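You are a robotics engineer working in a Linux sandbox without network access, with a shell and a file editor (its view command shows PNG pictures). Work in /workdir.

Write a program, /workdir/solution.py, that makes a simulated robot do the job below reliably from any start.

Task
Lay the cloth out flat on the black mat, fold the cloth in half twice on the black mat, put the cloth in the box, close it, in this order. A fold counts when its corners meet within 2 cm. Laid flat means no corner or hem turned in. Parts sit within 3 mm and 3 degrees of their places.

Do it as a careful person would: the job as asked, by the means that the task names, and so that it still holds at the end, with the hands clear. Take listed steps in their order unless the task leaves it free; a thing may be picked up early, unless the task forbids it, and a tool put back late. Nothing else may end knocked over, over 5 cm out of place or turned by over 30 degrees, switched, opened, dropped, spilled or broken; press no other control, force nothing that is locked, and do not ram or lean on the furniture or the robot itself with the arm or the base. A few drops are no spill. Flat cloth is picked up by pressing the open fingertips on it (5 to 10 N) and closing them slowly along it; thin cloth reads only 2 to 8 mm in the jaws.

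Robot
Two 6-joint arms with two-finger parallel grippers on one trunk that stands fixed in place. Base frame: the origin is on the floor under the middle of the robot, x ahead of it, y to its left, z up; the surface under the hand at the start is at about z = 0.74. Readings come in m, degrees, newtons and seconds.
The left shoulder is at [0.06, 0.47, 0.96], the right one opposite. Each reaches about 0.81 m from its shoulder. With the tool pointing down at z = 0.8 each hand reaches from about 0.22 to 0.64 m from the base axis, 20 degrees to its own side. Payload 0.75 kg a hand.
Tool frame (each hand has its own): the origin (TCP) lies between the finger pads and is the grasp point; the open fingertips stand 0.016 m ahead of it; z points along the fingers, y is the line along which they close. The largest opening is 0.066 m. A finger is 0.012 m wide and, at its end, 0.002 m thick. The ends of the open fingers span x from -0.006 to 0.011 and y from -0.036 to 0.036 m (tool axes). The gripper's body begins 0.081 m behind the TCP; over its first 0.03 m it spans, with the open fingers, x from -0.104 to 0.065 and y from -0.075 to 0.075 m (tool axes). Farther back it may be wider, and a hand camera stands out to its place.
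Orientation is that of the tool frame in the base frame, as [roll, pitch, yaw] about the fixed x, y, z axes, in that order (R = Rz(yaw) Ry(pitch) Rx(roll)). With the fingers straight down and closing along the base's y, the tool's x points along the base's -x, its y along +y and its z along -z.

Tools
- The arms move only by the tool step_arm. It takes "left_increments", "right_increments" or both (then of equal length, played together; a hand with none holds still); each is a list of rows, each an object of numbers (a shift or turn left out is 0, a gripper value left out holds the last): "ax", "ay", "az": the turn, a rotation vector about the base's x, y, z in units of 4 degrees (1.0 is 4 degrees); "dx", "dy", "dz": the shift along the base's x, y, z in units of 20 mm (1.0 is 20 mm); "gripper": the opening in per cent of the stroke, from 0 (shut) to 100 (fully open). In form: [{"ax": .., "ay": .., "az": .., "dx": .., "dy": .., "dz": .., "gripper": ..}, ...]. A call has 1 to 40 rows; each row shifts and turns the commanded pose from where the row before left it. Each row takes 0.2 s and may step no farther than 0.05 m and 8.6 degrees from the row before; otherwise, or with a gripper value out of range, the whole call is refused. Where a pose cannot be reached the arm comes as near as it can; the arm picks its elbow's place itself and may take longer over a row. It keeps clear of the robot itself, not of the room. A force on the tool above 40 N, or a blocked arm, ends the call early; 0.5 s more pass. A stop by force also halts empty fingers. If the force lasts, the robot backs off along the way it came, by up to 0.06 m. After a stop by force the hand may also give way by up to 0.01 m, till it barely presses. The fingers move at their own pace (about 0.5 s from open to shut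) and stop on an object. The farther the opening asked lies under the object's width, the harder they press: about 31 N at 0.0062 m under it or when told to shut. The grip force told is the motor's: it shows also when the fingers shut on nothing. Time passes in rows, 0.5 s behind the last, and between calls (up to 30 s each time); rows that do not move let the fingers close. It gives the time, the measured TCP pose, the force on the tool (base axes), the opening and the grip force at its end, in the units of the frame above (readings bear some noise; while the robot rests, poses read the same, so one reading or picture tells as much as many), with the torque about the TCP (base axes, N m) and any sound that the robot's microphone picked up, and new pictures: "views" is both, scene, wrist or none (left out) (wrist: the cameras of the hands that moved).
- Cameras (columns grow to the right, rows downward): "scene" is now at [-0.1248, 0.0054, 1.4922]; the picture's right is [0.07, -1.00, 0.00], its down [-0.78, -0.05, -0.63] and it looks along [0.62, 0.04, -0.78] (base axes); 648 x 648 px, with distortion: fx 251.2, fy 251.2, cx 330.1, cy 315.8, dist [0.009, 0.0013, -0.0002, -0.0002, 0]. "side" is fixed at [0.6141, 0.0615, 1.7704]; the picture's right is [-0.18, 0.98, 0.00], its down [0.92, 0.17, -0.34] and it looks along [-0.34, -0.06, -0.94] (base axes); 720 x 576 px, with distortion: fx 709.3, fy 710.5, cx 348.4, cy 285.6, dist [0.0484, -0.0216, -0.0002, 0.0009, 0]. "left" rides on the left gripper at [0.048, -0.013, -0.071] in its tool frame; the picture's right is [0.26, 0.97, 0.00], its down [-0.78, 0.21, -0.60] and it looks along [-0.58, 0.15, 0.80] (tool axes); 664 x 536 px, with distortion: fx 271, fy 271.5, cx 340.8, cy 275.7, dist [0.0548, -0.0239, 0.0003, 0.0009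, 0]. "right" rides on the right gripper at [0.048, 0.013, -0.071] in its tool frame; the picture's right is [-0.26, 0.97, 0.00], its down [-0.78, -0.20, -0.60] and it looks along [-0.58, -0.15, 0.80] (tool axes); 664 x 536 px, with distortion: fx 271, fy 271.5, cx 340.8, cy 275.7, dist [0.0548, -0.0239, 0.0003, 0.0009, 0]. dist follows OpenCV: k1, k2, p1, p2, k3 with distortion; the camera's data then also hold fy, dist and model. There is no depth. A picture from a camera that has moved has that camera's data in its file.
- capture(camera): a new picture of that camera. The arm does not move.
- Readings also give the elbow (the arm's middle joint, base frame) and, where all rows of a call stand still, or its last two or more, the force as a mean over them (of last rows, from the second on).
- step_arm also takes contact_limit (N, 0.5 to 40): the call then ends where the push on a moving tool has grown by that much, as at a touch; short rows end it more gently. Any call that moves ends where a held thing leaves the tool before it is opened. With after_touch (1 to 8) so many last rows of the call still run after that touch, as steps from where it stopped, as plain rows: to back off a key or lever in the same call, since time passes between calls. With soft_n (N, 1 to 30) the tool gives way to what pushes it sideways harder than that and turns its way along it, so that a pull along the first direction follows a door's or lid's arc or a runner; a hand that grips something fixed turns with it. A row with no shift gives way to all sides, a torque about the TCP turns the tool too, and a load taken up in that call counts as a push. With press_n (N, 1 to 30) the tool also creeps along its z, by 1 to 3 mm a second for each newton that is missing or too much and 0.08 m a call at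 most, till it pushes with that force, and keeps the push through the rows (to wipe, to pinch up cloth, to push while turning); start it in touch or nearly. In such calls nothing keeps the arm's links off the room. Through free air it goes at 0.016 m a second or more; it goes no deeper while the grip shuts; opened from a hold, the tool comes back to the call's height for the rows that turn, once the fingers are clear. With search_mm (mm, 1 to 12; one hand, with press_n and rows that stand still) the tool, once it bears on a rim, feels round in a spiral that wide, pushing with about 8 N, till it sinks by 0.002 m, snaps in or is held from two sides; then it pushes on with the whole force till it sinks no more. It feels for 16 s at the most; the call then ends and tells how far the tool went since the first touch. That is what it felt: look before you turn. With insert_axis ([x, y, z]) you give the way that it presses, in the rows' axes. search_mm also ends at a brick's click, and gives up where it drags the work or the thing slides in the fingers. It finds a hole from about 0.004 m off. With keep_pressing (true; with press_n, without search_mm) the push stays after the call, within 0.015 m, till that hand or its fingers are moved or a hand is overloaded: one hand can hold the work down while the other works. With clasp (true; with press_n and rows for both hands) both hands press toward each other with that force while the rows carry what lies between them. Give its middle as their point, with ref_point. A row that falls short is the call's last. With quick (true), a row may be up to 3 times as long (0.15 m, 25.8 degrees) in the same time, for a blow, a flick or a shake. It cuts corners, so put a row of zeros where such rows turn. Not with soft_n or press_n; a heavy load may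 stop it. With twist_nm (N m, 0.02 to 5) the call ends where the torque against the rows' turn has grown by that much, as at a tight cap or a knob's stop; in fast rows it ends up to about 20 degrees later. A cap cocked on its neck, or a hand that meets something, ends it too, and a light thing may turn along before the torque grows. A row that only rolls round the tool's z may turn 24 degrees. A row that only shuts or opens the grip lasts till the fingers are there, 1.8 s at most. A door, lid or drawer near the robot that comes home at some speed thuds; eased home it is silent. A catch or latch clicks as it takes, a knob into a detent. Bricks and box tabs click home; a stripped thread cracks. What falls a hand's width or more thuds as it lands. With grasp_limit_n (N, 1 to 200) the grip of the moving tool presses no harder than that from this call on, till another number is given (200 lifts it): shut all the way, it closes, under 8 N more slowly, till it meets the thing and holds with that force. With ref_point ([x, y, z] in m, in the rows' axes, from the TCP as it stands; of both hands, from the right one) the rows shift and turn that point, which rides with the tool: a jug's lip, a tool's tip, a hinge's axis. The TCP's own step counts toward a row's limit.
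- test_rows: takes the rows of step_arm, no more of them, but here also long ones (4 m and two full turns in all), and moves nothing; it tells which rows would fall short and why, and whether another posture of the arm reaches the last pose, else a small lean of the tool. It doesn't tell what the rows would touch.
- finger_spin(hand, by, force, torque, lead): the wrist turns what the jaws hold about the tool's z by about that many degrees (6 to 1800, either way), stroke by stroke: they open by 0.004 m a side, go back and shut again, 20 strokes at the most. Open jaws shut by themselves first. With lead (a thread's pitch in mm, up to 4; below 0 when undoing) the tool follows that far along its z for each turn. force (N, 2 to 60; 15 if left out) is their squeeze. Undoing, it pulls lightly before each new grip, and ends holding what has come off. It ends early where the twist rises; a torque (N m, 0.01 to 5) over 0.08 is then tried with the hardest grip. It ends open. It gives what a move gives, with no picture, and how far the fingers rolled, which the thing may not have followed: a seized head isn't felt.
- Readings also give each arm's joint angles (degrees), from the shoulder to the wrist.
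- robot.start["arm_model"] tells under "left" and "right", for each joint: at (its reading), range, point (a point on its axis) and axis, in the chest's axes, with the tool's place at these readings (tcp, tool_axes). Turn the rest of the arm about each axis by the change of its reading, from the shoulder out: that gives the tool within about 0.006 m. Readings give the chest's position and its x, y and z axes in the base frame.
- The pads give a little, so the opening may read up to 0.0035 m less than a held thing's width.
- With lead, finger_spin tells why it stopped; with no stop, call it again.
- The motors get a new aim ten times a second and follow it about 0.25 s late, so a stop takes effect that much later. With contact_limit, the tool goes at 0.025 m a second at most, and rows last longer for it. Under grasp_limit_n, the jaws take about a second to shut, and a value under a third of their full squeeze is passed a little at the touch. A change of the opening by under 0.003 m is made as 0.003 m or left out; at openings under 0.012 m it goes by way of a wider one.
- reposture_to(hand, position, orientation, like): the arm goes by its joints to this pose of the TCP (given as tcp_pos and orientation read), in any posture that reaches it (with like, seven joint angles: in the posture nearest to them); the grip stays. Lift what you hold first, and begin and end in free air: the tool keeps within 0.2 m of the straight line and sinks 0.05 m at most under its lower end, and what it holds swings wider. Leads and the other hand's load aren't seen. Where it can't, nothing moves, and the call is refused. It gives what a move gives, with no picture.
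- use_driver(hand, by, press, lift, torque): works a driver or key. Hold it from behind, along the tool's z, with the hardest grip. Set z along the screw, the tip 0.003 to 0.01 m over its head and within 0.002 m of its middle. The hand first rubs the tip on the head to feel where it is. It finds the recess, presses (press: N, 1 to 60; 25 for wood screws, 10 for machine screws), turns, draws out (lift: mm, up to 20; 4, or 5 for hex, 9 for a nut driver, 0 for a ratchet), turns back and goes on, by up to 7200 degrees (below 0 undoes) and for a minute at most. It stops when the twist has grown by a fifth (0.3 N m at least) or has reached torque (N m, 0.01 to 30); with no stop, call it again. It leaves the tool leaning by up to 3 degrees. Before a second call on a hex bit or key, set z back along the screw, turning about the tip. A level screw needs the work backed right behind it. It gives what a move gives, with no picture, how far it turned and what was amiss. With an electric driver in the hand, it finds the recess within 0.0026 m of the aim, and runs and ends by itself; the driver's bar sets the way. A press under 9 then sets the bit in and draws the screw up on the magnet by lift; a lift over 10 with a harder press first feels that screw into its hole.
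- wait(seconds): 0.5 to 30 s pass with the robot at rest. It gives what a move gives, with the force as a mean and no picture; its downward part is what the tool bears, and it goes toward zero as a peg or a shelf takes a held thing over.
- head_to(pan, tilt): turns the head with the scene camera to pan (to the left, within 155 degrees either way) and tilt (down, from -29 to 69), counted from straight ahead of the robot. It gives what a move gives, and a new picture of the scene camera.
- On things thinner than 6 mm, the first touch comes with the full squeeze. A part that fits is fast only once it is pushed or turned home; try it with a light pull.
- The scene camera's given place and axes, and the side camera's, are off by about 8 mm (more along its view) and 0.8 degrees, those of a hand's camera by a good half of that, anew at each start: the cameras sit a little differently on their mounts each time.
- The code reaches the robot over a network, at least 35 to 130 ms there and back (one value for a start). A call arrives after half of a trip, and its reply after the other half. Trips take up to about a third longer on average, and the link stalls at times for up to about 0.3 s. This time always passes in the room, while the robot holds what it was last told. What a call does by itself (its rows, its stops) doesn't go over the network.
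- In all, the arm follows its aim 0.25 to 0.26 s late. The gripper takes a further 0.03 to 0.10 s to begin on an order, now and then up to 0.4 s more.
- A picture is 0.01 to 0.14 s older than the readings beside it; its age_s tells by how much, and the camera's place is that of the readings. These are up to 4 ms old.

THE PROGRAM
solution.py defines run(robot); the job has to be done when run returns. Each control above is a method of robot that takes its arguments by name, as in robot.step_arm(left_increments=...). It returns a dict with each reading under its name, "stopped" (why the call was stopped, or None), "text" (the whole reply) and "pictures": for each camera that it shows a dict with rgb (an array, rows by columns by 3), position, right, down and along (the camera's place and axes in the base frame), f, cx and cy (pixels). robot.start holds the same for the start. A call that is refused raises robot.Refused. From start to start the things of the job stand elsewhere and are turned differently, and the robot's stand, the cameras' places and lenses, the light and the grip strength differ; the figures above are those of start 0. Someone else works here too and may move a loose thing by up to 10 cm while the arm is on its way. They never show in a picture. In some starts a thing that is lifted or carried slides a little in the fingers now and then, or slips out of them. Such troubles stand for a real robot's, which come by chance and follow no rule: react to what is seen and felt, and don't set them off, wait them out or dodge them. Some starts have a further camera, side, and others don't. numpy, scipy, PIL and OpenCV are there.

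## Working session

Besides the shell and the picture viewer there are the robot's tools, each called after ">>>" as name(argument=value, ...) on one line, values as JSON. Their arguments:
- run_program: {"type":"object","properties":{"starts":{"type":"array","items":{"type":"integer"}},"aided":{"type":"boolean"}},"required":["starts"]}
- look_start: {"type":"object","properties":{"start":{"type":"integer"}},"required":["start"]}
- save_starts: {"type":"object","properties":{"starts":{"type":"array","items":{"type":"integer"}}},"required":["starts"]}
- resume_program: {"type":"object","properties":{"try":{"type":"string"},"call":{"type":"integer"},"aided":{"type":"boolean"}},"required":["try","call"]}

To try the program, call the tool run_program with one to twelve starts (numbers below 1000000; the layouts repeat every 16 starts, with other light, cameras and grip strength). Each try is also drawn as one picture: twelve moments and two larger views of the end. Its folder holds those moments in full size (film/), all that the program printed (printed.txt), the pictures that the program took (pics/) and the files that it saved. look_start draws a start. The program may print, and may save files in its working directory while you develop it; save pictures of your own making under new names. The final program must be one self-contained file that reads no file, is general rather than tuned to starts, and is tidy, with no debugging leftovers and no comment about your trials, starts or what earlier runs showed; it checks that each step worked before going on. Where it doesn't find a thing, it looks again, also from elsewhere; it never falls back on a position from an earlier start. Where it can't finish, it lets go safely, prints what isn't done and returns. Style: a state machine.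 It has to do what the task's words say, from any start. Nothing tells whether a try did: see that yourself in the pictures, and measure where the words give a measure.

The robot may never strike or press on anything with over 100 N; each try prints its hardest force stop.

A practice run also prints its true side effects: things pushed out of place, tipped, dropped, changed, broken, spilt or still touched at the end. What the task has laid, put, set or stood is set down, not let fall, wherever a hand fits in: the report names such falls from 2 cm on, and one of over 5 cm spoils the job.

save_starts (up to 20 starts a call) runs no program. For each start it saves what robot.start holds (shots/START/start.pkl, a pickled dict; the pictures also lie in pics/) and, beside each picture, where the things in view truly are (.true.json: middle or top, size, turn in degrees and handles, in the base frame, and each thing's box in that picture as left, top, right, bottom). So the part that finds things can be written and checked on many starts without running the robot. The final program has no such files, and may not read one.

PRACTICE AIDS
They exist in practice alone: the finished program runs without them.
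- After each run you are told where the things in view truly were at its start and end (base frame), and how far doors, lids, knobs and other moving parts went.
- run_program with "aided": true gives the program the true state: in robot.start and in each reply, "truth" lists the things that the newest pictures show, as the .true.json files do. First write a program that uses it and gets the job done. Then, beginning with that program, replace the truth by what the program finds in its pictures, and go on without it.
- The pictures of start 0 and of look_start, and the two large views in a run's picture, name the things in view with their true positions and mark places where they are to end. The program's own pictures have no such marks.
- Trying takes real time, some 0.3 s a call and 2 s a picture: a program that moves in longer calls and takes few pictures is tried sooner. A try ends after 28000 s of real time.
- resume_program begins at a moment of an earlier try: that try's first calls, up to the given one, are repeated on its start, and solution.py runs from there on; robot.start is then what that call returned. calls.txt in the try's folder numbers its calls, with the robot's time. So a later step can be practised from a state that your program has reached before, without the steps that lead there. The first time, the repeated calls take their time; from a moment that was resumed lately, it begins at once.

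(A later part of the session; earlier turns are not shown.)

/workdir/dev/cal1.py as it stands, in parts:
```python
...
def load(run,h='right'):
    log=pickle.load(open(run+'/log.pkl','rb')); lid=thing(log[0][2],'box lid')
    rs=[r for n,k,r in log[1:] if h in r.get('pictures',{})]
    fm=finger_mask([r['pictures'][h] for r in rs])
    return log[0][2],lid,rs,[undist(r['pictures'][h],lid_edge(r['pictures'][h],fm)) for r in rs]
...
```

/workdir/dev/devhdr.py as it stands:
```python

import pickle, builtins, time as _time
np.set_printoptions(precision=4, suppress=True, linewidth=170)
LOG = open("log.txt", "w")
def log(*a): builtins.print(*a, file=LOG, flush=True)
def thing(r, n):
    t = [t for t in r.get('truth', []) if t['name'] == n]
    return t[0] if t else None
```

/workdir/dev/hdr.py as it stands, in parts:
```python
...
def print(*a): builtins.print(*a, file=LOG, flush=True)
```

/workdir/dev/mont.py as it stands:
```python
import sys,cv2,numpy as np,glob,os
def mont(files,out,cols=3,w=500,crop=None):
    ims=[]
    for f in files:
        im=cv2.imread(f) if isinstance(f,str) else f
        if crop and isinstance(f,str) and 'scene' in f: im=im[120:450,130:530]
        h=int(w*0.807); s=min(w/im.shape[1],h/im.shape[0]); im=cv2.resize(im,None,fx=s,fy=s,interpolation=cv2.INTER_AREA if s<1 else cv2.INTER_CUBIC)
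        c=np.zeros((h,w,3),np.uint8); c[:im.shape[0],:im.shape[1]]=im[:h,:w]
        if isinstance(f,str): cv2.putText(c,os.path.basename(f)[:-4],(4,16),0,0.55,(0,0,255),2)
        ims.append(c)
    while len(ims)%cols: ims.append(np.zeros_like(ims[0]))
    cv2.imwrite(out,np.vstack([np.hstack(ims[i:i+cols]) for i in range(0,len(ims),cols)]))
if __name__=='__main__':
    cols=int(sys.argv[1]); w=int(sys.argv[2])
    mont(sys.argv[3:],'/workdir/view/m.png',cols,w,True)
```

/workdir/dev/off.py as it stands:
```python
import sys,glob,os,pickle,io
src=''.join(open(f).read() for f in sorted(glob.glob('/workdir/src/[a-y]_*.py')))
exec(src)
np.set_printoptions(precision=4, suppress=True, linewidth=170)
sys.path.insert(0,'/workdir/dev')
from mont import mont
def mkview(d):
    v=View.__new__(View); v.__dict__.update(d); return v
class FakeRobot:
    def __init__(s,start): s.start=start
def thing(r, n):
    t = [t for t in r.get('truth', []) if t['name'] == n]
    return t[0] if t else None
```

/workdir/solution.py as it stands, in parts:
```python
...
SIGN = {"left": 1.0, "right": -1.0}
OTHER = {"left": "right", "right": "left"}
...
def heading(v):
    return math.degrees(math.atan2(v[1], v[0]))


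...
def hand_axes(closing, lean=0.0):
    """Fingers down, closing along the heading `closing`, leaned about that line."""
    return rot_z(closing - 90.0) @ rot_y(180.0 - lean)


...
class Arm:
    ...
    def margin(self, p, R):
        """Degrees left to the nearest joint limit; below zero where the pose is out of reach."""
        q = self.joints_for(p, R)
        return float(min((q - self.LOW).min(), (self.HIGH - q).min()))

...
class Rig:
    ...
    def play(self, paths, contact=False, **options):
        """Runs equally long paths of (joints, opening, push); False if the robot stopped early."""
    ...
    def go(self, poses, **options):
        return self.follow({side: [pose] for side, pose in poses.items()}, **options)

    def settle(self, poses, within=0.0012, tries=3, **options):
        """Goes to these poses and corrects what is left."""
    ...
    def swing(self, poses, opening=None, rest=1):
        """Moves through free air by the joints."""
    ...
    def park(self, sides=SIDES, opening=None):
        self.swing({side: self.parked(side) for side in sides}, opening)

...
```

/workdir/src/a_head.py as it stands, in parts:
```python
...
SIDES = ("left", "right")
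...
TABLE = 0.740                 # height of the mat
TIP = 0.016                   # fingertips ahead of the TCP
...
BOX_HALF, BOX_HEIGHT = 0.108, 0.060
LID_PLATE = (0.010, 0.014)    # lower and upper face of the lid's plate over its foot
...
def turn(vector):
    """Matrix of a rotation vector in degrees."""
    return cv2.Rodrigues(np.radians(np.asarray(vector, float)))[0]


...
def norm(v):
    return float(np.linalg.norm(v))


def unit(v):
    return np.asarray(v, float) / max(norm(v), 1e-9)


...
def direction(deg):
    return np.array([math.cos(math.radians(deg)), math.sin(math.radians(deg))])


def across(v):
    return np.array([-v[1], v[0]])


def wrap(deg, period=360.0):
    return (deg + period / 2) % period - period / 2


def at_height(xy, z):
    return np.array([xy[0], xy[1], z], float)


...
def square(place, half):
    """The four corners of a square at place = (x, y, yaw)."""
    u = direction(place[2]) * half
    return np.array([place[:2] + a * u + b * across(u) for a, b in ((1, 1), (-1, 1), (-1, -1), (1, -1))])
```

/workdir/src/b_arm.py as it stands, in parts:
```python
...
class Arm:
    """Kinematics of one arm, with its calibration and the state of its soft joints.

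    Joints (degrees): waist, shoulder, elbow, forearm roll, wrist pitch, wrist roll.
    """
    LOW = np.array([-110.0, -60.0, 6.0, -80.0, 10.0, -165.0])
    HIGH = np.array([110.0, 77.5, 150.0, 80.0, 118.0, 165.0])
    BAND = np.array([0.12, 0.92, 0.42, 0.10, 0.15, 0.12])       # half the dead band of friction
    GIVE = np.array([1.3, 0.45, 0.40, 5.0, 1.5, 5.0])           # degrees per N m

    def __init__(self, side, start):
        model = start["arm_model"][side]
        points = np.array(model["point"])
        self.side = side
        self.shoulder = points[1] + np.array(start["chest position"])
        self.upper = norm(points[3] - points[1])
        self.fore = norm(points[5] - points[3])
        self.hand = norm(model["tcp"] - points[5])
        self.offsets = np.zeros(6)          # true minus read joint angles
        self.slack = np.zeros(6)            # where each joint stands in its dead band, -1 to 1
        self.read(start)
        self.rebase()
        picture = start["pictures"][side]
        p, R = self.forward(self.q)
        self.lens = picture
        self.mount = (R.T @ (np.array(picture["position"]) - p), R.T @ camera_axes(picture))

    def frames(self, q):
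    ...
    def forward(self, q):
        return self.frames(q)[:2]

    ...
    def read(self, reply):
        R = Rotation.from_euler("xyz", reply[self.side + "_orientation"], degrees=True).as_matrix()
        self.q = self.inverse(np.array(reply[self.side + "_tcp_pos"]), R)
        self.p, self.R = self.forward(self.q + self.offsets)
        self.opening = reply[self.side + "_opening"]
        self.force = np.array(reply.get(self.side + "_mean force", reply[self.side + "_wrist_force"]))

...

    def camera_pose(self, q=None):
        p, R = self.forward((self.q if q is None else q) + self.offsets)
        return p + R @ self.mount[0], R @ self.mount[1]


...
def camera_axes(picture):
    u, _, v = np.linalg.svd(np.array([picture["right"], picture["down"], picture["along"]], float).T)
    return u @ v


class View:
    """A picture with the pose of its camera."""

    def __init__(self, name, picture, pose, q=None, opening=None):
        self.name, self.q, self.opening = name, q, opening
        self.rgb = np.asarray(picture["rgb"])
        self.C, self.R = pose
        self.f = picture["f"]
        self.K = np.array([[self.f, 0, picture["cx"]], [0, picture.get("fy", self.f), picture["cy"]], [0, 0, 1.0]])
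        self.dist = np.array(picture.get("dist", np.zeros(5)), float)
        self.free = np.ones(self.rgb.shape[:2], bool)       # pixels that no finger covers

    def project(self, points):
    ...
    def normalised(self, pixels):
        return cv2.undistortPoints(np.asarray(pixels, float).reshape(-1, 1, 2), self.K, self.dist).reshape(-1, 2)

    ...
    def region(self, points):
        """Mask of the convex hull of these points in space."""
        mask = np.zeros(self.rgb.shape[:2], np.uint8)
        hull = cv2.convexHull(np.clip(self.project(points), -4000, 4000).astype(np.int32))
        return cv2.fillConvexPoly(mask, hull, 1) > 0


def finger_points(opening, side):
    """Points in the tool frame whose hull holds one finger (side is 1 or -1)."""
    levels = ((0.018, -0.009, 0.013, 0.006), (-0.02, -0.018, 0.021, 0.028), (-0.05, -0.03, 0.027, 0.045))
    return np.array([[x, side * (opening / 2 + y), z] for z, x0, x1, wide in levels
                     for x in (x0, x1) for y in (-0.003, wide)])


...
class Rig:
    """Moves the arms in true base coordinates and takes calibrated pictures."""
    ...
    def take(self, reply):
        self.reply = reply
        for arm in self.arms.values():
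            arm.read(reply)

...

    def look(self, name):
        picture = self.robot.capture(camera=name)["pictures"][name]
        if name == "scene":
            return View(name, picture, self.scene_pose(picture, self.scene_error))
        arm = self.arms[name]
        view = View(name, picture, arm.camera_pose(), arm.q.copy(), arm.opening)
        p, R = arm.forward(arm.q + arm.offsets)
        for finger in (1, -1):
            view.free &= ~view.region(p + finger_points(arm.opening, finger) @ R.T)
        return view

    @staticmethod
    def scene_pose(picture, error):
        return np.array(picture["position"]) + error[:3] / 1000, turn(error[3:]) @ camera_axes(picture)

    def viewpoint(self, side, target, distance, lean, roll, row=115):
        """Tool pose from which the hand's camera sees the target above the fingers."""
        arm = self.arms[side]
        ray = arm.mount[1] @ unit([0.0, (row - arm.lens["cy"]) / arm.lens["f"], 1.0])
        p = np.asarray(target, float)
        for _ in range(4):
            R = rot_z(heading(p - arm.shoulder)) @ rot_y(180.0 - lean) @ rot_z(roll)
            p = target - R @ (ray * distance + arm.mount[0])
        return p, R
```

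View /workdir/view/m.png

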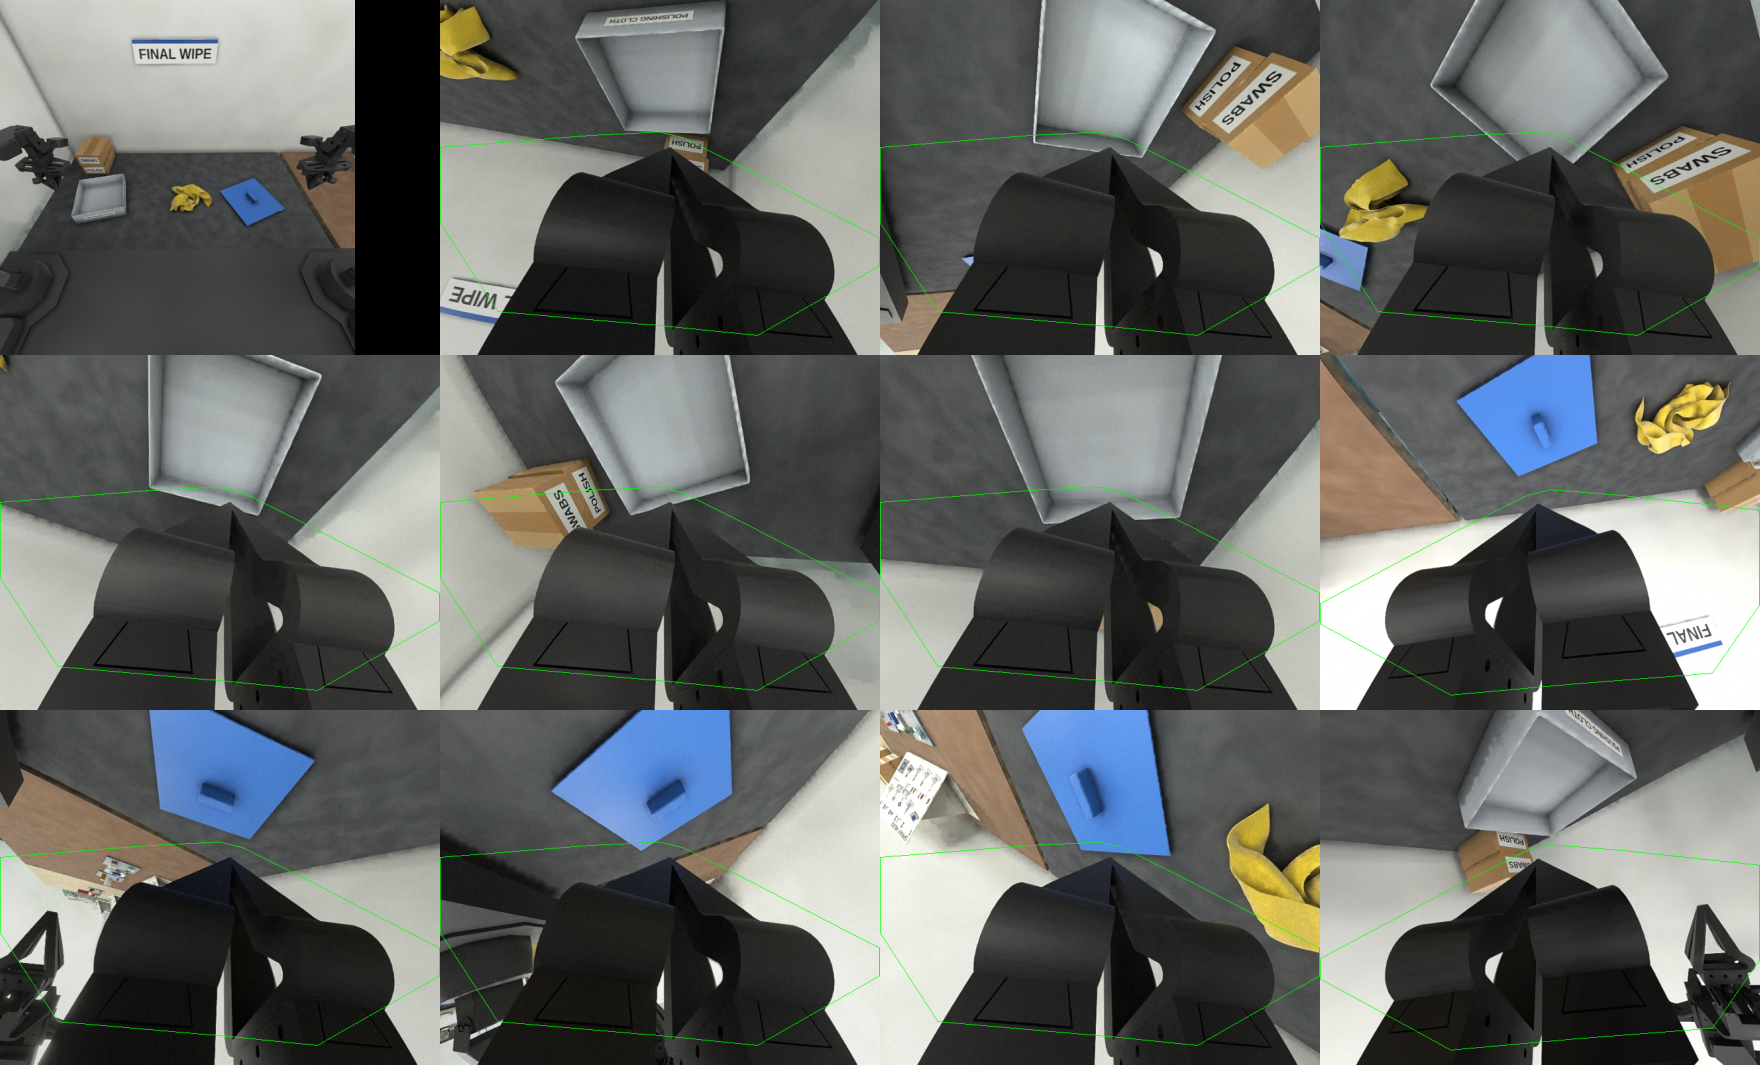

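```bash
cd /workdir; python3 - <<'E'
import re
s=open('src/b_arm.py').read()
s=s.replace("GIVE = np.array([1.3, 0.45, 0.40, 5.0, 1.5, 5.0]) ","GIVE = np.array([0.8, 0.25, 0.23, 3.0, 0.9, 3.0]) ")
s=s.replace("levels = ((0.018, -0.009, 0.013, 0.006), (-0.02, -0.018, 0.021, 0.028), (-0.05, -0.03, 0.027, 0.045))",
"levels = ((0.017, -0.005, 0.008, 0.004), (-0.032, -0.015, 0.018, 0.033), (-0.06, -0.025, 0.014, 0.036))")
s=s.replace("""        view = View(name, picture, arm.camera_pose(), arm.q.copy(), arm.opening)
        p, R = arm.forward(arm.q + arm.offsets)
        for finger in (1, -1):
            view.free &= ~view.region(p + finger_points(arm.opening, finger) @ R.T)
        return view
""","""        view = View(name, picture, arm.camera_pose(), arm.q.copy(), arm.opening)
        self.mask_fingers(view)
        return view

    def mask_fingers(self, view):
        arm = self.arms[view.name]
        p, R = arm.forward(view.q + arm.offsets)
        covered = np.zeros_like(view.free)
        for finger in (1, -1):
            covered |= view.region(p + finger_points(view.opening, finger) @ R.T)
        view.free = ~ndimage.binary_dilation(np.maximum.accumulate(covered, axis=0), iterations=5)
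""")
open('src/b_arm.py','w').write(s)
E
cat > src/c_rigid.py <<'E'

# ---------------------------------------------------------------- box and lid in pictures

def mat_colour(view):
    """Median colour of the dark, grey pixels on the table."""
    xs, ys = np.meshgrid(np.linspace(0.26, 0.8, 50), np.linspace(-0.55, 0.55, 90))
    values, seen = sample(view, view.rgb, np.c_[xs.ravel(), ys.ravel(), np.full(xs.size, TABLE)])
    values = values[seen & (values.max(1) - values.min(1) < 0.3 * values.max(1))]
    if len(values) < 20:
        return np.full(3, 70.0)
    return np.median(values[values.sum(1) <= np.percentile(values.sum(1), 45)], axis=0)


def balanced(view):
    """The picture in units of the mat's colour."""
    if not hasattr(view, "relative"):
        view.relative = (view.rgb / np.maximum(mat_colour(view), 8.0)).astype(np.float32)
    return view.relative


def sample(view, image, points):
    """Values of the image at these points in space, and which of them are in plain view."""
    pixels = view.project(points)
    height, width = view.free.shape
    seen = ((np.asarray(points).reshape(-1, 3) - view.C) @ view.R[:, 2] > 0.02)
    seen &= (pixels > 1).all(1) & (pixels < [width - 2, height - 2]).all(1)
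    pixels = np.where(seen[:, None], pixels, 0.0)
    seen &= view.free[pixels[:, 1].astype(int), pixels[:, 0].astype(int)]
    planes = [image] if image.ndim == 2 else [image[..., k] for k in range(image.shape[2])]
    values = [ndimage.map_coordinates(plane, pixels.T[::-1], order=1, output=float) for plane in planes]
    return (values[0] if image.ndim == 2 else np.stack(values, 1)), seen


def score_image(view, kind):
    """Near 1 on the lid or the box, near 0 on the mat."""
    im = balanced(view)
    if kind == "lid":
        return np.clip((im[..., 2] - np.maximum(im[..., 0], 0.8 * im[..., 1]) - 0.15) / 1.0, 0, 1.6)
    return np.clip(im.min(2) - 0.8 * (im.max(2) - im.min(2)) - 0.6, 0, 2.0)


def block(kind, place, foot=TABLE):
    """Corners of the lid's plate or of the box."""
    heights = LID_PLATE if kind == "lid" else (0.0, BOX_HEIGHT)
    return np.array([at_height(c, foot + z) for z in heights for c in square(np.asarray(place), BOX_HALF)])


def trace(view, score, vertices, reach, pose=None):
    """Edge points near the outline of a block: (normalised point, first vertex, second vertex)."""
    C, R = view.C, view.R
    if pose is not None:
        view.C, view.R = pose
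    ring = ConvexHull(view.project(vertices)).vertices
    middle = view.project(vertices.mean(0))[0]
    found = [np.zeros((0, 4))]
    offsets = np.arange(-reach, reach + 0.01, 0.5)
    smooth = cv2.GaussianBlur(np.minimum(score, 1.0) if reach > 5 else score, (0, 0), 0.6 + reach / 30)
    for a, b in zip(ring, np.roll(ring, -1)):
        if norm(vertices[a] - vertices[b]) < 0.1:
            continue
        along = np.linspace(0.06, 0.94, 24)[:, None]
        points = vertices[a] + (vertices[b] - vertices[a]) * along
        _, seen = sample(view, smooth, points)
        pixels = view.project(points)
        normals = np.array([unit(across(t)) for t in np.gradient(pixels, axis=0)])
        normals *= np.sign(((pixels - middle) * normals).sum(1))[:, None]
        line = pixels[:, None] + normals[:, None] * offsets[None, :, None]
        at = [line[..., 1], line[..., 0]]
        drop = -np.gradient(ndimage.map_coordinates(smooth, at, order=1, mode="nearest"), axis=1)
        drop *= ndimage.map_coordinates(view.free.astype(np.uint8), at, order=0)
        for i in np.flatnonzero(seen):
            k = int(drop[i].argmax())
            near = slice(max(0, k - 4), k + 5)
            if drop[i, near].sum() > 0.2 and 0 < k < len(offsets) - 1:
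                weights = np.maximum(drop[i, near] - 0.3 * drop[i, k], 0)
                edge = pixels[i] + normals[i] * (weights @ offsets[near] / weights.sum())
                found.append(np.r_[view.normalised(edge)[0], a, b][None])
    view.C, view.R = C, R
    return np.vstack(found)


def misfit(pose, vertices, edge, f):
    """Distances in pixels from traced edge points to the block's edges."""
    c = (vertices - pose[0]) @ pose[1]
    lines = np.cross(c[edge[:, 2].astype(int)], c[edge[:, 3].astype(int)])
    return f * ((lines[:, :2] * edge[:, :2]).sum(1) + lines[:, 2]) / np.hypot(lines[:, 0], lines[:, 1])


def lock_on(view, kind, place, reaches=(48, 24, 10, 4)):
    """Traces a block's outline although the camera's pose is only roughly known."""
    score, vertices = score_image(view, kind), block(kind, place)
    shift = np.zeros(6)

    def pose(x):
        return view.C + x[:3] / 1000, turn(x[3:]) @ view.R

    for reach in reaches:
        edge = trace(view, score, vertices, reach, pose(shift))
        if len(edge) < 20:
            return None
        spread = max(0.5, reach / 8)
        shift = least_squares(lambda x: np.r_[misfit(pose(x), vertices, edge, view.f) / spread, x[:3] / 30, x[3:] / 6],
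                              shift, loss="cauchy").x
    edge = edge[np.abs(misfit(pose(shift), vertices, edge, view.f)) < 1.2]
    return edge if len(edge) >= 24 else None


def fit_place(views, kind, place, reaches, foot=TABLE):
    """The place (x, y, yaw) of the lid or box that fits calibrated views, and how much of its outline agrees."""
    place = np.array(place, float)
    scores = [score_image(view, kind) for view in views]
    scale = np.array([0.001, 0.001, 0.5])

    def errors(x):
        vertices = block(kind, place + x * scale, foot)
        return np.concatenate([misfit((v.C, v.R), vertices, e, v.f) for v, e in zip(views, edges)])

    for reach in reaches:
        edges = [trace(v, s, block(kind, place, foot), reach) for v, s in zip(views, scores)]
        if sum(map(len, edges)) < 16:
            return place, 0
        step = least_squares(lambda x: np.r_[errors(x) / max(0.5, reach / 6), x / 50], np.zeros(3), loss="cauchy").x
        good = int((np.abs(errors(step)) < 1.5).sum())
        place = place + step * scale
    return place, good


def search_block(view, kind):
    """Rough place of the lid or the box anywhere on the table, or None."""
    cell = 0.006
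    xs, ys = np.meshgrid(np.arange(0.06, 0.96, cell), np.arange(-0.78, 0.78, cell), indexing="ij")
    height = TABLE + (LID_PLATE[1] if kind == "lid" else BOX_HEIGHT / 2)
    values, seen = sample(view, np.minimum(score_image(view, kind), 1.0), np.c_[xs.ravel(), ys.ravel(), np.full(xs.size, height)])
    top = (values * seen).reshape(xs.shape).astype(np.float32)
    grid = np.stack(np.meshgrid(*[np.arange(-36, 37) * cell] * 2, indexing="ij"), -1)
    allowed = (xs > 0.24) & (xs < 0.78) & (np.abs(ys) < 0.58)
    best = (0.0, None)
    for yaw in np.arange(0, 90, 5.0):
        u, v = grid @ direction(yaw), grid @ across(direction(yaw))
        means = [cv2.filter2D(top, -1, (k / k.sum()).astype(np.float32)) for k in
                 [(np.abs(u) < 0.104) & (np.abs(v) < 0.104)] +
                 [(np.abs(a - 0.135) < 0.02) & (np.abs(b) < 0.108) for a, b in ((u, v), (-u, v), (v, u), (-v, u))]]
        around = np.sort(means[1:], axis=0)
        contrast = (means[0] - 0.2 * around[3] - 0.5 * around[2] - 0.15 * (around[1] + around[0])) * allowed
        k = np.unravel_index(contrast.argmax(), contrast.shape)
        if contrast[k] > best[0]:
            best = (contrast[k], np.array([xs[k], ys[k], yaw]))
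    return best[1] if best[0] > 0.3 else None


def calibrate(rig, sightings, places):
    """Fits joint offsets, camera mounts and the places of box and lid to traced outlines.

    sightings are (kind, view, edge); returns the places and each sighting's typical error in pixels.
    """
    joint, mount, scene = [1.2, 0.8, 0.8, 2.0, 2.0, 2.0], [4, 4, 7, 0.5, 0.5, 0.5], [8, 8, 12, 0.9, 0.9, 0.9]
    spread = np.r_[joint, mount, joint, mount, scene, [60, 60, 15] * 2]
    arms = [rig.arms[side] for side in SIDES]

    def apply(x):
        x = x * spread
        for arm, y in zip(arms, (x[:12], x[12:24])):
            arm.offsets = y[:6]
            arm.mount = (arm.given_mount[0] + arm.given_mount[1] @ y[6:9] / 1000, arm.given_mount[1] @ turn(y[9:]))
        rig.scene_error = x[24:30]
        return {kind: places[kind] + y * [0.001, 0.001, 1] for kind, y in (("lid", x[30:33]), ("box", x[33:]))}

    def errors(x):
        blocks = {kind: block(kind, place) for kind, place in apply(x).items()}
        return [misfit(rig.pose_of(view), blocks[kind], edge, view.f) for kind, view, edge in sightings]

    x = np.zeros(len(spread))
    for loss in ("linear", "soft_l1"):
        x = least_squares(lambda x: np.concatenate(errors(x) + [x * 1.5]), x, loss=loss, f_scale=0.8, max_nfev=25).x
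    typical = [float(np.sqrt(np.mean(e ** 2))) for e in errors(x)]
    rig.take(rig.reply)
    return apply(x), typical

E
python3 - <<'E'
s=open('/workdir/src/b_arm.py').read()
s=s.replace("""        self.mount = (R.T @ (np.array(picture["position"]) - p), R.T @ camera_axes(picture))
""","""        self.given_mount = (R.T @ (np.array(picture["position"]) - p), R.T @ camera_axes(picture))
        self.mount = self.given_mount
""")
s=s.replace("""    def __init__(self, name, picture, pose, q=None, opening=None):
        self.name, self.q, self.opening = name, q, opening
        self.rgb = np.asarray(picture["rgb"])
        self.C, self.R = pose
""","""    def __init__(self, name, picture, q=None, opening=None):
        self.name, self.q, self.opening = name, q, opening
        self.rgb = np.asarray(picture["rgb"])
        self.given_pose = np.array(picture["position"], float), camera_axes(picture)
        self.C, self.R = self.given_pose
""")
a=s.index("    def look(self, name):"); b=s.index("    def viewpoint(")
s=s[:a]+'''    def look(self, name):
        picture = self.robot.capture(camera=name)["pictures"][name]
        arm = self.arms.get(name)
        return self.place_view(View(name, picture, arm.q.copy(), arm.opening) if arm else View(name, picture))

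    def pose_of(self, view):
        if view.name in self.arms:
            return self.arms[view.name].camera_pose(view.q)
        return view.given_pose[0] + self.scene_error[:3] / 1000, turn(self.scene_error[3:]) @ view.given_pose[1]

    def place_view(self, view):
        """Gives the view its calibrated pose and masks the fingers in it."""
        view.C, view.R = self.pose_of(view)
        if view.name in self.arms:
            arm = self.arms[view.name]
            p, R = arm.forward(view.q + arm.offsets)
            covered = np.zeros_like(view.free)
            for finger in (1, -1):
                covered |= view.region(p + finger_points(view.opening, finger) @ R.T)
            view.free = ~ndimage.binary_dilation(np.maximum.accumulate(covered, axis=0), iterations=5)
        return view

'''+s[b:]
s=s.replace("""    def camera_pose(self, q=None):
        p, R = self.forward((self.q if q is None else q) + self.offsets)""","""    def camera_pose(self, q):
        p, R = self.forward(q + self.offsets)""")
open('/workdir/src/b_arm.py','w').write(s)
E
cat > dev/t_cal.py <<'E'
exec(open('/workdir/dev/off.py').read())
import time
for run in sys.argv[1:]:
    D=pickle.load(open(run+'/views.pkl','rb')); rig=Rig(FakeRobot(D['start'])); t0=time.time()
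    V=[]
    for k,d in D['views']:
        v=mkview(d); v.given_pose=(v.C,v.R); v.free=np.ones_like(v.free); V.append((k,rig.place_view(v)))
    sc=V[0][1]; places={k:fit_place([sc],k,search_block(sc,k),(8,4))[0] for k in ('lid','box')}
    T={k:np.r_[thing(D['start'],n)['centre'][:2],thing(D['start'],n)['yaw']] for k,n in (('lid','box lid'),('box','cloth box'))}
    er=lambda P:{k:np.r_[(P[k]-T[k])[:2]*1000,wrap((P[k]-T[k])[2],90)].round(1) for k in P}
    print(run,'scene',er(places))
    S=[(k,sc,lock_on(sc,k,places[k],(4,))) for k in places]+[(k,v,lock_on(v,k,places[k])) for k,v in V[1:]]
    print([None if e is None else len(e) for _,_,e in S]); S=[s for s in S if s[2] is not None]
    P,ty=calibrate(rig,S,places); print(np.round(ty,2)); print(er(P),'t %.1f'%(time.time()-t0),'scene',rig.scene_error.round(1))
    for s,q in D['touches']:
        a=rig.arms[s]; p,R=a.forward(q+a.offsets)
        tips=p+np.array([[x,y,0.016] for x in(-0.006,0.006) for y in (-0.02,0.02)])@R.T
        print('  ',s,a.offsets.round(1),((a.mount[0]-a.given_mount[0])@a.given_mount[1]*1000).round(1),'touch z %.4f read %.4f tips'%(p[2],a.forward(q)[0][2]),tips[:,2].min().round(4))
ims=[]
for k,v,e in S[2:14:2]+S[3:4]+S[14:]:
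    rig.place_view(v); im=v.rgb[...,::-1].copy()
    cv2.drawContours(im,cv2.findContours((~v.free).astype(np.uint8),cv2.RETR_EXTERNAL,cv2.CHAIN_APPROX_NONE)[0],-1,(0,255,0),1)
    for u in v.project(v.C+np.c_[e[:,:2],np.ones(len(e))]@v.R.T): cv2.circle(im,tuple(u.round().astype(int)),2,(0,0,255),-1)
    a=rig.arms[v.name]; p,R=a.forward(v.q+a.offsets); cv2.circle(im,tuple(v.project(p+R[:,2]*TIP)[0].round().astype(int)),3,(0,255,255),-1)
    ims.append(im)
mont(ims[:12],'/workdir/view/m.png',4,400)
E
python3 dev/t_cal.py runs/008_start{0,13,20,8}
```

```text
runs/008_start0 scene {'lid': array([ 4.9, -1.7,  1.2]), 'box': array([-1.1,  4.9,  0.6])}
[96, 82, 75, 84, 58, 68, 52, 61, 59, 68, 56, 65, 42, 53, 81, 73, 68, 69, 48, 60]
[0.13 0.22 6.91 0.45 0.51 0.52 0.25 0.32 0.36 0.23 0.72 0.3  0.52 0.22 0.19 0.49 0.35 1.93 1.55 0.68]
{'lid': array([-2. , -0.6,  0.1]), 'box': array([-0.4,  2.8, -0.2])} t 3.3 scene [ 0.3 -0.8 -3.4  0.4  0.1 -0.6]
   left [-0.1 -0.2  0.3  0.2  0.5  0.2] [ 3.3 -1.5 -1.3] touch z 0.7565 read 0.7564 tips 0.7404
   right [-0.2  0.6 -0.9  0.2  1.5 -0.9] [-3.2 -0.5  0.2] touch z 0.7573 read 0.7582 tips 0.7411
runs/008_start13 scene {'lid': array([-3. , 14.4,  0.4]), 'box': array([-0.9, 15.9,  0.2])}
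[96, 96, 72, 75, 64, 68, 50, 64, 58, 74, 61, 67, 49, 63, None, 65, 64, 66, 62, 66]
[0.14 0.27 0.56 0.65 0.63 0.22 0.47 0.18 0.32 0.15 0.53 0.4  0.17 0.17 0.68 1.14 0.54 0.24 0.34]
{'lid': array([10.6, -6.7, -0.3]), 'box': array([11.7, -5.7,  0.1])} t 2.8 scene [  7.6 -10.3  -7.6  -0.4  -0.5  -0.4]
   left [ 1.4 -0.4  0.  -4.7 -2.7 -1.2] [-3.7  5.8  2.7] touch z 0.7577 read 0.7543 tips 0.7401
   right [-0.4  1.  -0.8 -0.1 -1.9  2.8] [ 2.1  6.  -6.5] touch z 0.7535 read 0.7575 tips 0.7368
runs/008_start20 scene {'lid': array([ -7.7, -13.9,   0.9]), 'box': array([-12.3,  -3.1,   0.5])}
[96, 80, 96, 84, 55, 72, 52, 57, 59, 73, 54, 69, 43, 57, 86, 80, 63, 55, 52, 40]
[ 0.16  0.2   0.61  0.45 15.7   0.1   0.25  0.43  0.29  0.23  0.49  0.29  0.26  0.26  0.25  0.41  0.29  6.91  3.94  0.27]
{'lid': array([1.3, 1.8, 0.4]), 'box': array([-4.9,  5.2,  0.5])} t 3.2 scene [  7.8  10.6 -11.9   0.1  -0.5   0.1]
   left [ 0.3 -0.   0.2  0.7  1.5 -2.8] [-1.5 -0.1 -4.6] touch z 0.7570 read 0.7574 tips 0.7404
   right [ 0.4 -0.3  0.1  0.5 -0.6  3.1] [ 1.4  0.1 -9.3] touch z 0.7568 read 0.7551 tips 0.7405
runs/008_start8 scene {'lid': array([ 5.1, -8.6, -0.3]), 'box': array([ 9. , -0.1, -0.4])}
[96, 78, 64, 92, 55, 70, 53, 62, 60, 73, 57, 59, 44, 58, 81, 77, 71, 57, None, 34]
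[ 0.17  0.38  2.87  0.32  0.46  0.22  0.33  0.22  0.43  0.36  0.42  0.3   0.42  0.35  0.22  0.33  0.29  7.54 24.51]
{'lid': array([-3.8, -0.2, -0.8]), 'box': array([-2.1,  2.2, -0.7])} t 3.1 scene [-3.6  4.7 -4.9  0.   0.1  0.1]
   left [-0.8  0.2  0.   2.   0.4 -0.1] [-3.4  1.3 -4.9] touch z 0.7564 read 0.7578 tips 0.7401
   right [-0.8 -0.3 -0.1  2.3  1.8 -2.1] [-5.3 -4.1 -9.9] touch z 0.7569 read 0.7544 tips 0.7405
```

View /workdir/view/m.png

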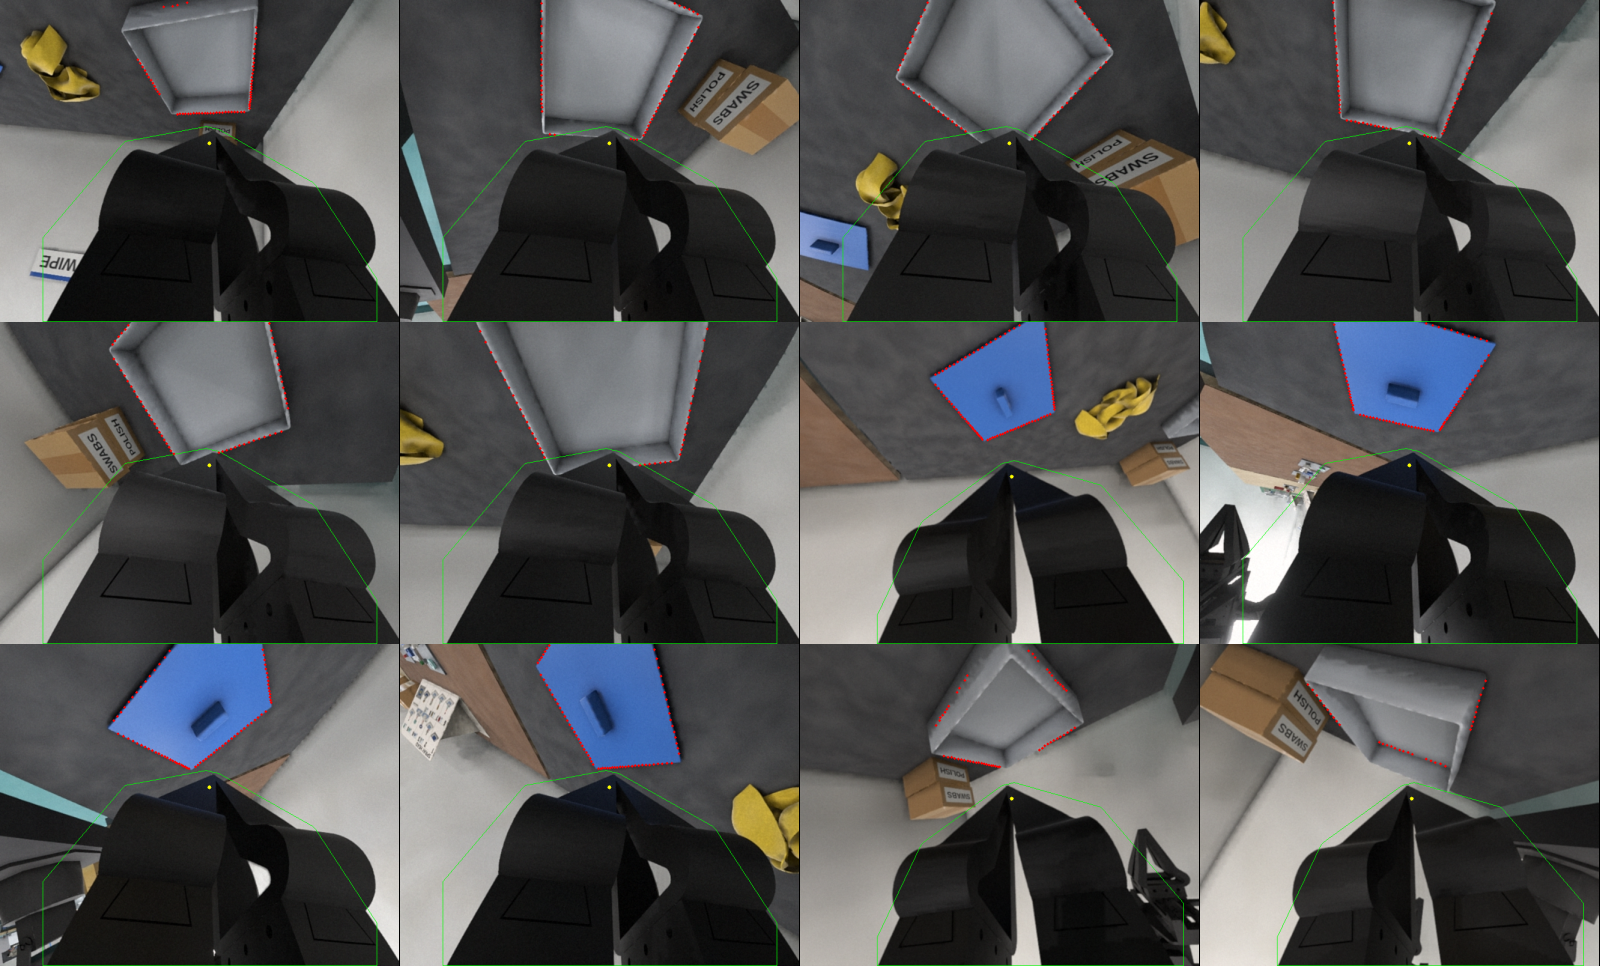

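```bash
cd /workdir; python3 - <<'E'
s=open('src/c_rigid.py').read()
s=s.replace("""        if norm(vertices[a] - vertices[b]) < 0.1:
            continue
""","""        upright = norm(vertices[a] - vertices[b]) < 0.1
        in_shadow = max(a, b) < 4 and norm(vertices[4] - vertices[0]) > 0.02
        if upright or in_shadow:
            continue
""")
s=s.replace("""        if len(edge) < 20:
            return None""","""        if len(edge) < 16:
            return None""").replace("return edge if len(edge) >= 24 else None","return edge if len(edge) >= 20 else None")
a=s.index("def calibrate(")
s=s[:a]+'''def calibrate(rig, sightings, places):
    """Fits joint offsets, camera mounts and the places of box and lid to their outlines.

    sightings are (kind, view); returns the places and, for each sighting, whether it agrees.
    """
    joint, mount, scene = [1.2, 0.8, 0.8, 2.0, 2.0, 2.0], [4, 4, 7, 0.5, 0.5, 0.5], [8, 8, 12, 0.9, 0.9, 0.9]
    spread = np.r_[joint, mount, joint, mount, scene, [60, 60, 15] * 2]
    arms = [rig.arms[side] for side in SIDES]

    def apply(x):
        x = x * spread
        for arm, y in zip(arms, (x[:12], x[12:24])):
            arm.offsets = y[:6]
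            arm.mount = (arm.given_mount[0] + arm.given_mount[1] @ y[6:9] / 1000, arm.given_mount[1] @ turn(y[9:]))
        rig.scene_error = x[24:30]
        return {kind: places[kind] + y * [0.001, 0.001, 1] for kind, y in (("lid", x[30:33]), ("box", x[33:]))}

    def errors(x):
        blocks = {kind: block(kind, place) for kind, place in apply(x).items()}
        return [misfit(rig.pose_of(view), blocks[kind], edge, view.f) for (kind, view), edge in zip(sightings, edges)]

    def solve(x, loss, scale):
        return least_squares(lambda x: np.concatenate(errors(x) + [x * 0.7]), x, loss=loss, f_scale=scale, max_nfev=20).x

    edges = [lock_on(view, kind, places[kind]) for kind, view in sightings]
    x = solve(solve(np.zeros(len(spread)), "soft_l1", 2.0), "cauchy", 1.5)
    for reach in (7, 4):
        found = apply(x)
        edges = [trace(rig.place_view(view), score_image(view, kind), block(kind, found[kind]), reach)
                 for kind, view in sightings]
        x = solve(x, "cauchy", 0.8)
    agrees = [int((np.abs(e) < 1.0).sum()) >= max(14, 0.6 * len(e)) for e in errors(x)]
    rig.take(rig.reply)
    rig.dbg = edges, errors(x)
    return apply(x), agrees

'''
s=s.replace("""        if len(edge) < 16:
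            return None""","""        if len(edge) < 16:
            return edge[:0]""").replace("""    edge = edge[np.abs(misfit(pose(shift), vertices, edge, view.f)) < 1.2]
    return edge if len(edge) >= 20 else None""","""    return edge[np.abs(misfit(pose(shift), vertices, edge, view.f)) < 1.2]""")
s=s.replace("""    score, vertices = score_image(view, kind), block(kind, place)
    shift""","""    score, vertices = score_image(view, kind), block(kind, place)
    reaches = (48, 24, 10, 4) if view.q is not None else (4,)
    shift""").replace("def lock_on(view, kind, place, reaches=(48, 24, 10, 4)):","def lock_on(view, kind, place):")
open('src/c_rigid.py','w').write(s)
s=open('dev/t_cal.py').read()
a=s.index("    S=[(k,sc"); b=s.index("    for s,q in D['touches']")
s=s[:a]+"""    S=[(k,sc) for k in places]+V[1:]
    P,ok=calibrate(rig,S,places); print(np.array([np.sqrt(np.mean(np.minimum(e**2,4))) for e in rig.dbg[1]]).round(2),np.array(ok)*1); print(er(P),'t %.1f'%(time.time()-t0),'scene',rig.scene_error.round(1))
    S=[(k,v,e) for (k,v),e in zip(S,rig.dbg[0])]
"""+s[b:]
open('dev/t_cal.py','w').write(s)
s=open('src/b_arm.py').read()
s=s.replace("levels = ((0.017, -0.005, 0.008, 0.004), (-0.032, -0.015, 0.018, 0.033), (-0.06, -0.025, 0.014, 0.036))",
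"levels = ((0.017, -0.005, 0.008, 0.004), (-0.032, -0.015, 0.018, 0.037), (-0.06, -0.025, 0.014, 0.038))")
open('src/b_arm.py','w').write(s)
E
python3 dev/t_cal.py runs/008_start{0,13,20,8}
```

```text
runs/008_start0 scene {'lid': array([ 4.9, -1.7,  1.2]), 'box': array([-2.1,  5.1,  0.6])}
[0.09 0.16 0.36 0.43 0.27 0.39 0.25 0.23 0.22 0.23 0.16 0.2  0.26 0.37 0.23 0.21 0.21 0.27 0.3  0.32] [1 1 1 1 1 1 1 1 1 1 1 1 1 1 1 1 1 1 1 1]
{'lid': array([-1.4, -0.1,  0.6]), 'box': array([-2.1,  1.2,  0.1])} t 4.5 scene [ 2.3  0.6 -5.3  0.3  0.1 -0.6]
   left [ 0.2 -0.2  0.2 -0.4  0.7  0.4] [ 1.2 -2.8 -1.1] touch z 0.7572 read 0.7564 tips 0.741
   right [ 0.   0.7 -1.2  0.1  1.6 -1.2] [-2.5  0.   1.3] touch z 0.7571 read 0.7582 tips 0.7408
runs/008_start13 scene {'lid': array([-3. , 14.4,  0.4]), 'box': array([-1.6, 16.4,  0.3])}
[0.13 0.22 0.14 0.36 0.39 0.09 0.33 0.12 0.28 0.16 0.26 0.18 0.14 0.17 1.81 0.33 0.48 0.28 0.2  0.26] [1 1 1 1 1 1 1 1 1 1 1 1 1 1 0 1 1 1 1 1]
{'lid': array([ 7.9, -5.4, -0.7]), 'box': array([ 9.6, -7.2, -0.7])} t 5.6 scene [ 10.9   0.8 -10.6  -0.7  -0.4  -0.9]
   left [ 1.2 -0.5 -0.1 -4.8 -2.3 -0.7] [-4.   4.   3.1] touch z 0.7588 read 0.7543 tips 0.7412
   right [-0.5  0.9 -0.9  0.3 -1.5  3. ] [ 2.8  3.7 -6.7] touch z 0.7546 read 0.7575 tips 0.7378
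runs/008_start20 scene {'lid': array([ -7.7, -13.9,   0.9]), 'box': array([-12.7,  -1.9,   0.6])}
[0.08 0.17 0.26 0.51 0.17 0.1  0.28 0.31 0.23 0.24 0.29 0.19 0.19 0.19 0.21 0.34 0.26 0.24 0.17 0.64] [1 1 1 1 1 1 1 1 1 1 1 1 1 1 1 1 1 1 1 1]
{'lid': array([2. , 2.3, 0.7]), 'box': array([-5.7,  4.6,  0.7])} t 4.8 scene [ 11.2  13.5 -10.8  -0.1  -0.3   0. ]
   left [ 0.5 -0.1  0.2  0.5  1.5 -2.8] [-2.2 -0.9 -4.6] touch z 0.7573 read 0.7574 tips 0.7407
   right [ 0.5 -0.2  0.   0.4 -0.6  3. ] [ 2.3  1.3 -8.4] touch z 0.7565 read 0.7551 tips 0.7402
runs/008_start8 scene {'lid': array([ 5.1, -8.6, -0.3]), 'box': array([8.1, 0.5, 0.1])}
[0.07 0.21 0.26 1.   0.24 0.89 0.28 1.03 0.34 0.88 0.28 1.11 0.34 0.97 0.24 0.22 0.24 0.92 1.58 1.19] [1 1 1 1 1 1 1 1 1 1 1 1 1 1 1 1 1 1 0 0]
{'lid': array([ 0.4,  2.2, -0.2]), 'box': array([-1.9,  3.4, -0.2])} t 6.4 scene [ 2.  10.9 -3.7 -0.2  0.3  0.1]
   left [-0.4  0.2  0.1  1.8  0.3 -0.1] [-4.4  1.4 -5.4] touch z 0.7563 read 0.7578 tips 0.74
   right [ 5.6 -3.6  2.6 -4.5  0.4  3.3] [-9.8 -1.6  4.2] touch z 0.7718 read 0.7544 tips 0.7552
```

```bash
cd /workdir; cat > dev/e7.py <<'E'
def run(robot):
    rig = Rig(robot); rig.park(opening=0.0); rng = np.random.default_rng(3)
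    rig.take(robot.head_to(pan=0, tilt=45))
    views = [('both', rig.look('scene'))]
    c = {n: at_height(thing(robot.start, t)['centre'], 0.76) for n, t in (('lid', 'box lid'), ('box', 'cloth box'))}
    near = {'left': 'box', 'right': 'lid'}
    def rnd(s, k):
        for _ in range(3000):
            pose = rig.viewpoint(s, c[k] + np.r_[rng.normal(0, 0.03, 2), 0], rng.uniform(0.24, 0.45), rng.uniform(-20, 60), rng.uniform(-110, 110))
            if rig.arms[s].margin(*pose) > 2 and pose[0][2] > 0.9 and pose[0][0] > 0.26 and abs(pose[0][1]) < 0.45: return pose
    for i in range(22):
        rig.swing({s: rnd(s, near[s]) for s in SIDES}, rest=2)
        for s in SIDES: views.append((near[s], rig.look(s)))
    for s in SIDES:
        rig.park()
        for i in range(10):
            rig.swing({s: rnd(s, near[OTHER[s]])}, rest=2); views.append((near[OTHER[s]], rig.look(s)))
    rig.park()
    touches = []
    for s in SIDES:
        a = rig.arms[s]
        for xy, lean in (([0.26, 0.05 * SIGN[s]], 0), ([0.26, -0.08 * SIGN[s]], 25), ([0.68, 0.12 * SIGN[s]], 40)):
            cl = heading(np.array(xy) - a.shoulder[:2]) + 90; R = hand_axes(cl, lean)
            if a.margin(at_height(xy, 0.755), R) < 0: log('no', xy); continue
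            rig.swing({s: (at_height(xy, 0.93), R)}); rig.settle({s: (at_height(xy, 0.79), R)})
            rig.go({s: (at_height(xy, 0.748), R)}, step=0.006, contact=True)
            rig.play({s: [(a.goal, None, 4)] * 3}, contact=True); log('push', a.p, a.force)
            touches.append((s, a.q.copy()))
            rig.go({s: (at_height(xy, 0.93), R)})
        rig.park([s])
    pickle.dump(dict(views=[(k, v.__dict__) for k, v in views], start=robot.start, touches=touches), open('views.pkl', 'wb'))
E
cat src/[a-y]_*.py dev/devhdr.py dev/e7.py > solution.py
```

```text
(no output)
```

>>> run_program(starts=[13,20,22,8], aided=true)

```text
start 13: the program ran to its end; ended at 235 s after 142 calls; force stops 0; side effects: none; picture: runs/009_start13/film.png
truly, at the start (base frame, m): cloth middle [0.499, -0.037, 0.764], its own corners [[0.409, 0.034, 0.741], [0.478, -0.05, 0.741], [0.505, -0.149, 0.741], [0.538, 0.042, 0.741]], 21% lying open; black mat top [0.533, -0.02, 0.74], turned -90.0 degrees; box top [0.517, 0.269, 0.744], turned -167.0 degrees; cloth box middle [0.517, 0.269, 0.77], turned -167.0 degrees; box lid middle [0.633, -0.274, 0.759], turned 101.0 degrees
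truly, at the end (base frame, m): cloth middle [0.499, -0.037, 0.764], its own corners [[0.409, 0.034, 0.741], [0.478, -0.05, 0.741], [0.505, -0.149, 0.741], [0.538, 0.042, 0.741]], 21% lying open; black mat top [0.533, -0.02, 0.74], turned -90.0 degrees; box top [0.517, 0.269, 0.744], turned -167.0 degrees; cloth box middle [0.517, 0.269, 0.77], turned -167.0 degrees; box lid middle [0.633, -0.274, 0.759], turned 101.0 degrees

start 20: the program ran to its end; ended at 227 s after 138 calls; force stops 0; side effects: none; picture: runs/009_start20/film.png
truly, at the start (base frame, m): cloth middle [0.455, -0.025, 0.768], its own corners [[0.396, 0.062, 0.741], [0.44, -0.027, 0.741], [0.417, -0.121, 0.741], [0.533, 0.057, 0.75]], 18% lying open; black mat top [0.483, 0.03, 0.74], turned -90.0 degrees; box top [0.463, 0.39, 0.744], turned -78.0 degrees; cloth box middle [0.463, 0.39, 0.77], turned -78.0 degrees; box lid middle [0.455, -0.33, 0.759], turned 24.0 degrees
truly, at the end (base frame, m): cloth middle [0.455, -0.025, 0.768], its own corners [[0.396, 0.062, 0.741], [0.44, -0.027, 0.741], [0.417, -0.121, 0.741], [0.533, 0.057, 0.75]], 18% lying open; black mat top [0.483, 0.03, 0.74], turned -90.0 degrees; box top [0.463, 0.39, 0.744], turned -78.0 degrees; cloth box middle [0.463, 0.39, 0.77], turned -78.0 degrees; box lid middle [0.455, -0.33, 0.759], turned 24.0 degrees

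start 22: the program ran to its end; ended at 234 s after 141 calls; force stops 0; side effects: none; picture: runs/009_start22/film.png
truly, at the start (base frame, m): cloth middle [0.406, -0.037, 0.765], its own corners [[0.328, 0.036, 0.741], [0.4, -0.056, 0.741], [0.419, -0.142, 0.741], [0.401, 0.059, 0.749]], 19% lying open; black mat top [0.533, -0.02, 0.74], turned -90.0 degrees; box top [0.395, 0.281, 0.744], turned 45.0 degrees; cloth box middle [0.395, 0.281, 0.77], turned 45.0 degrees; box lid middle [0.475, -0.324, 0.759], turned -82.0 degrees
truly, at the end (base frame, m): cloth middle [0.406, -0.037, 0.765], its own corners [[0.328, 0.036, 0.741], [0.4, -0.056, 0.741], [0.419, -0.142, 0.741], [0.401, 0.059, 0.749]], 19% lying open; black mat top [0.533, -0.02, 0.74], turned -90.0 degrees; box top [0.395, 0.281, 0.744], turned 45.0 degrees; cloth box middle [0.395, 0.281, 0.77], turned 45.0 degrees; box lid middle [0.475, -0.324, 0.759], turned -82.0 degrees

start 8: the program ran to its end; ended at 232 s after 141 calls; force stops 0; side effects: none; picture: runs/009_start8/film.png
truly, at the start (base frame, m): cloth middle [0.515, 0.004, 0.765], its own corners [[0.417, 0.065, 0.741], [0.496, -0.016, 0.741], [0.524, -0.073, 0.741], [0.528, 0.066, 0.741]], 20% lying open; black mat top [0.533, -0.02, 0.74], turned -90.0 degrees; box top [0.467, 0.376, 0.744], turned -169.0 degrees; cloth box middle [0.467, 0.376, 0.77], turned -169.0 degrees; box lid middle [0.484, -0.312, 0.759], turned 31.0 degrees
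truly, at the end (base frame, m): cloth middle [0.515, 0.004, 0.765], its own corners [[0.417, 0.065, 0.741], [0.496, -0.016, 0.741], [0.524, -0.073, 0.741], [0.528, 0.066, 0.741]], 20% lying open; black mat top [0.533, -0.02, 0.74], turned -90.0 degrees; box top [0.467, 0.376, 0.744], turned -169.0 degrees; cloth box middle [0.467, 0.376, 0.77], turned -169.0 degrees; box lid middle [0.484, -0.312, 0.759], turned 31.0 degrees
```

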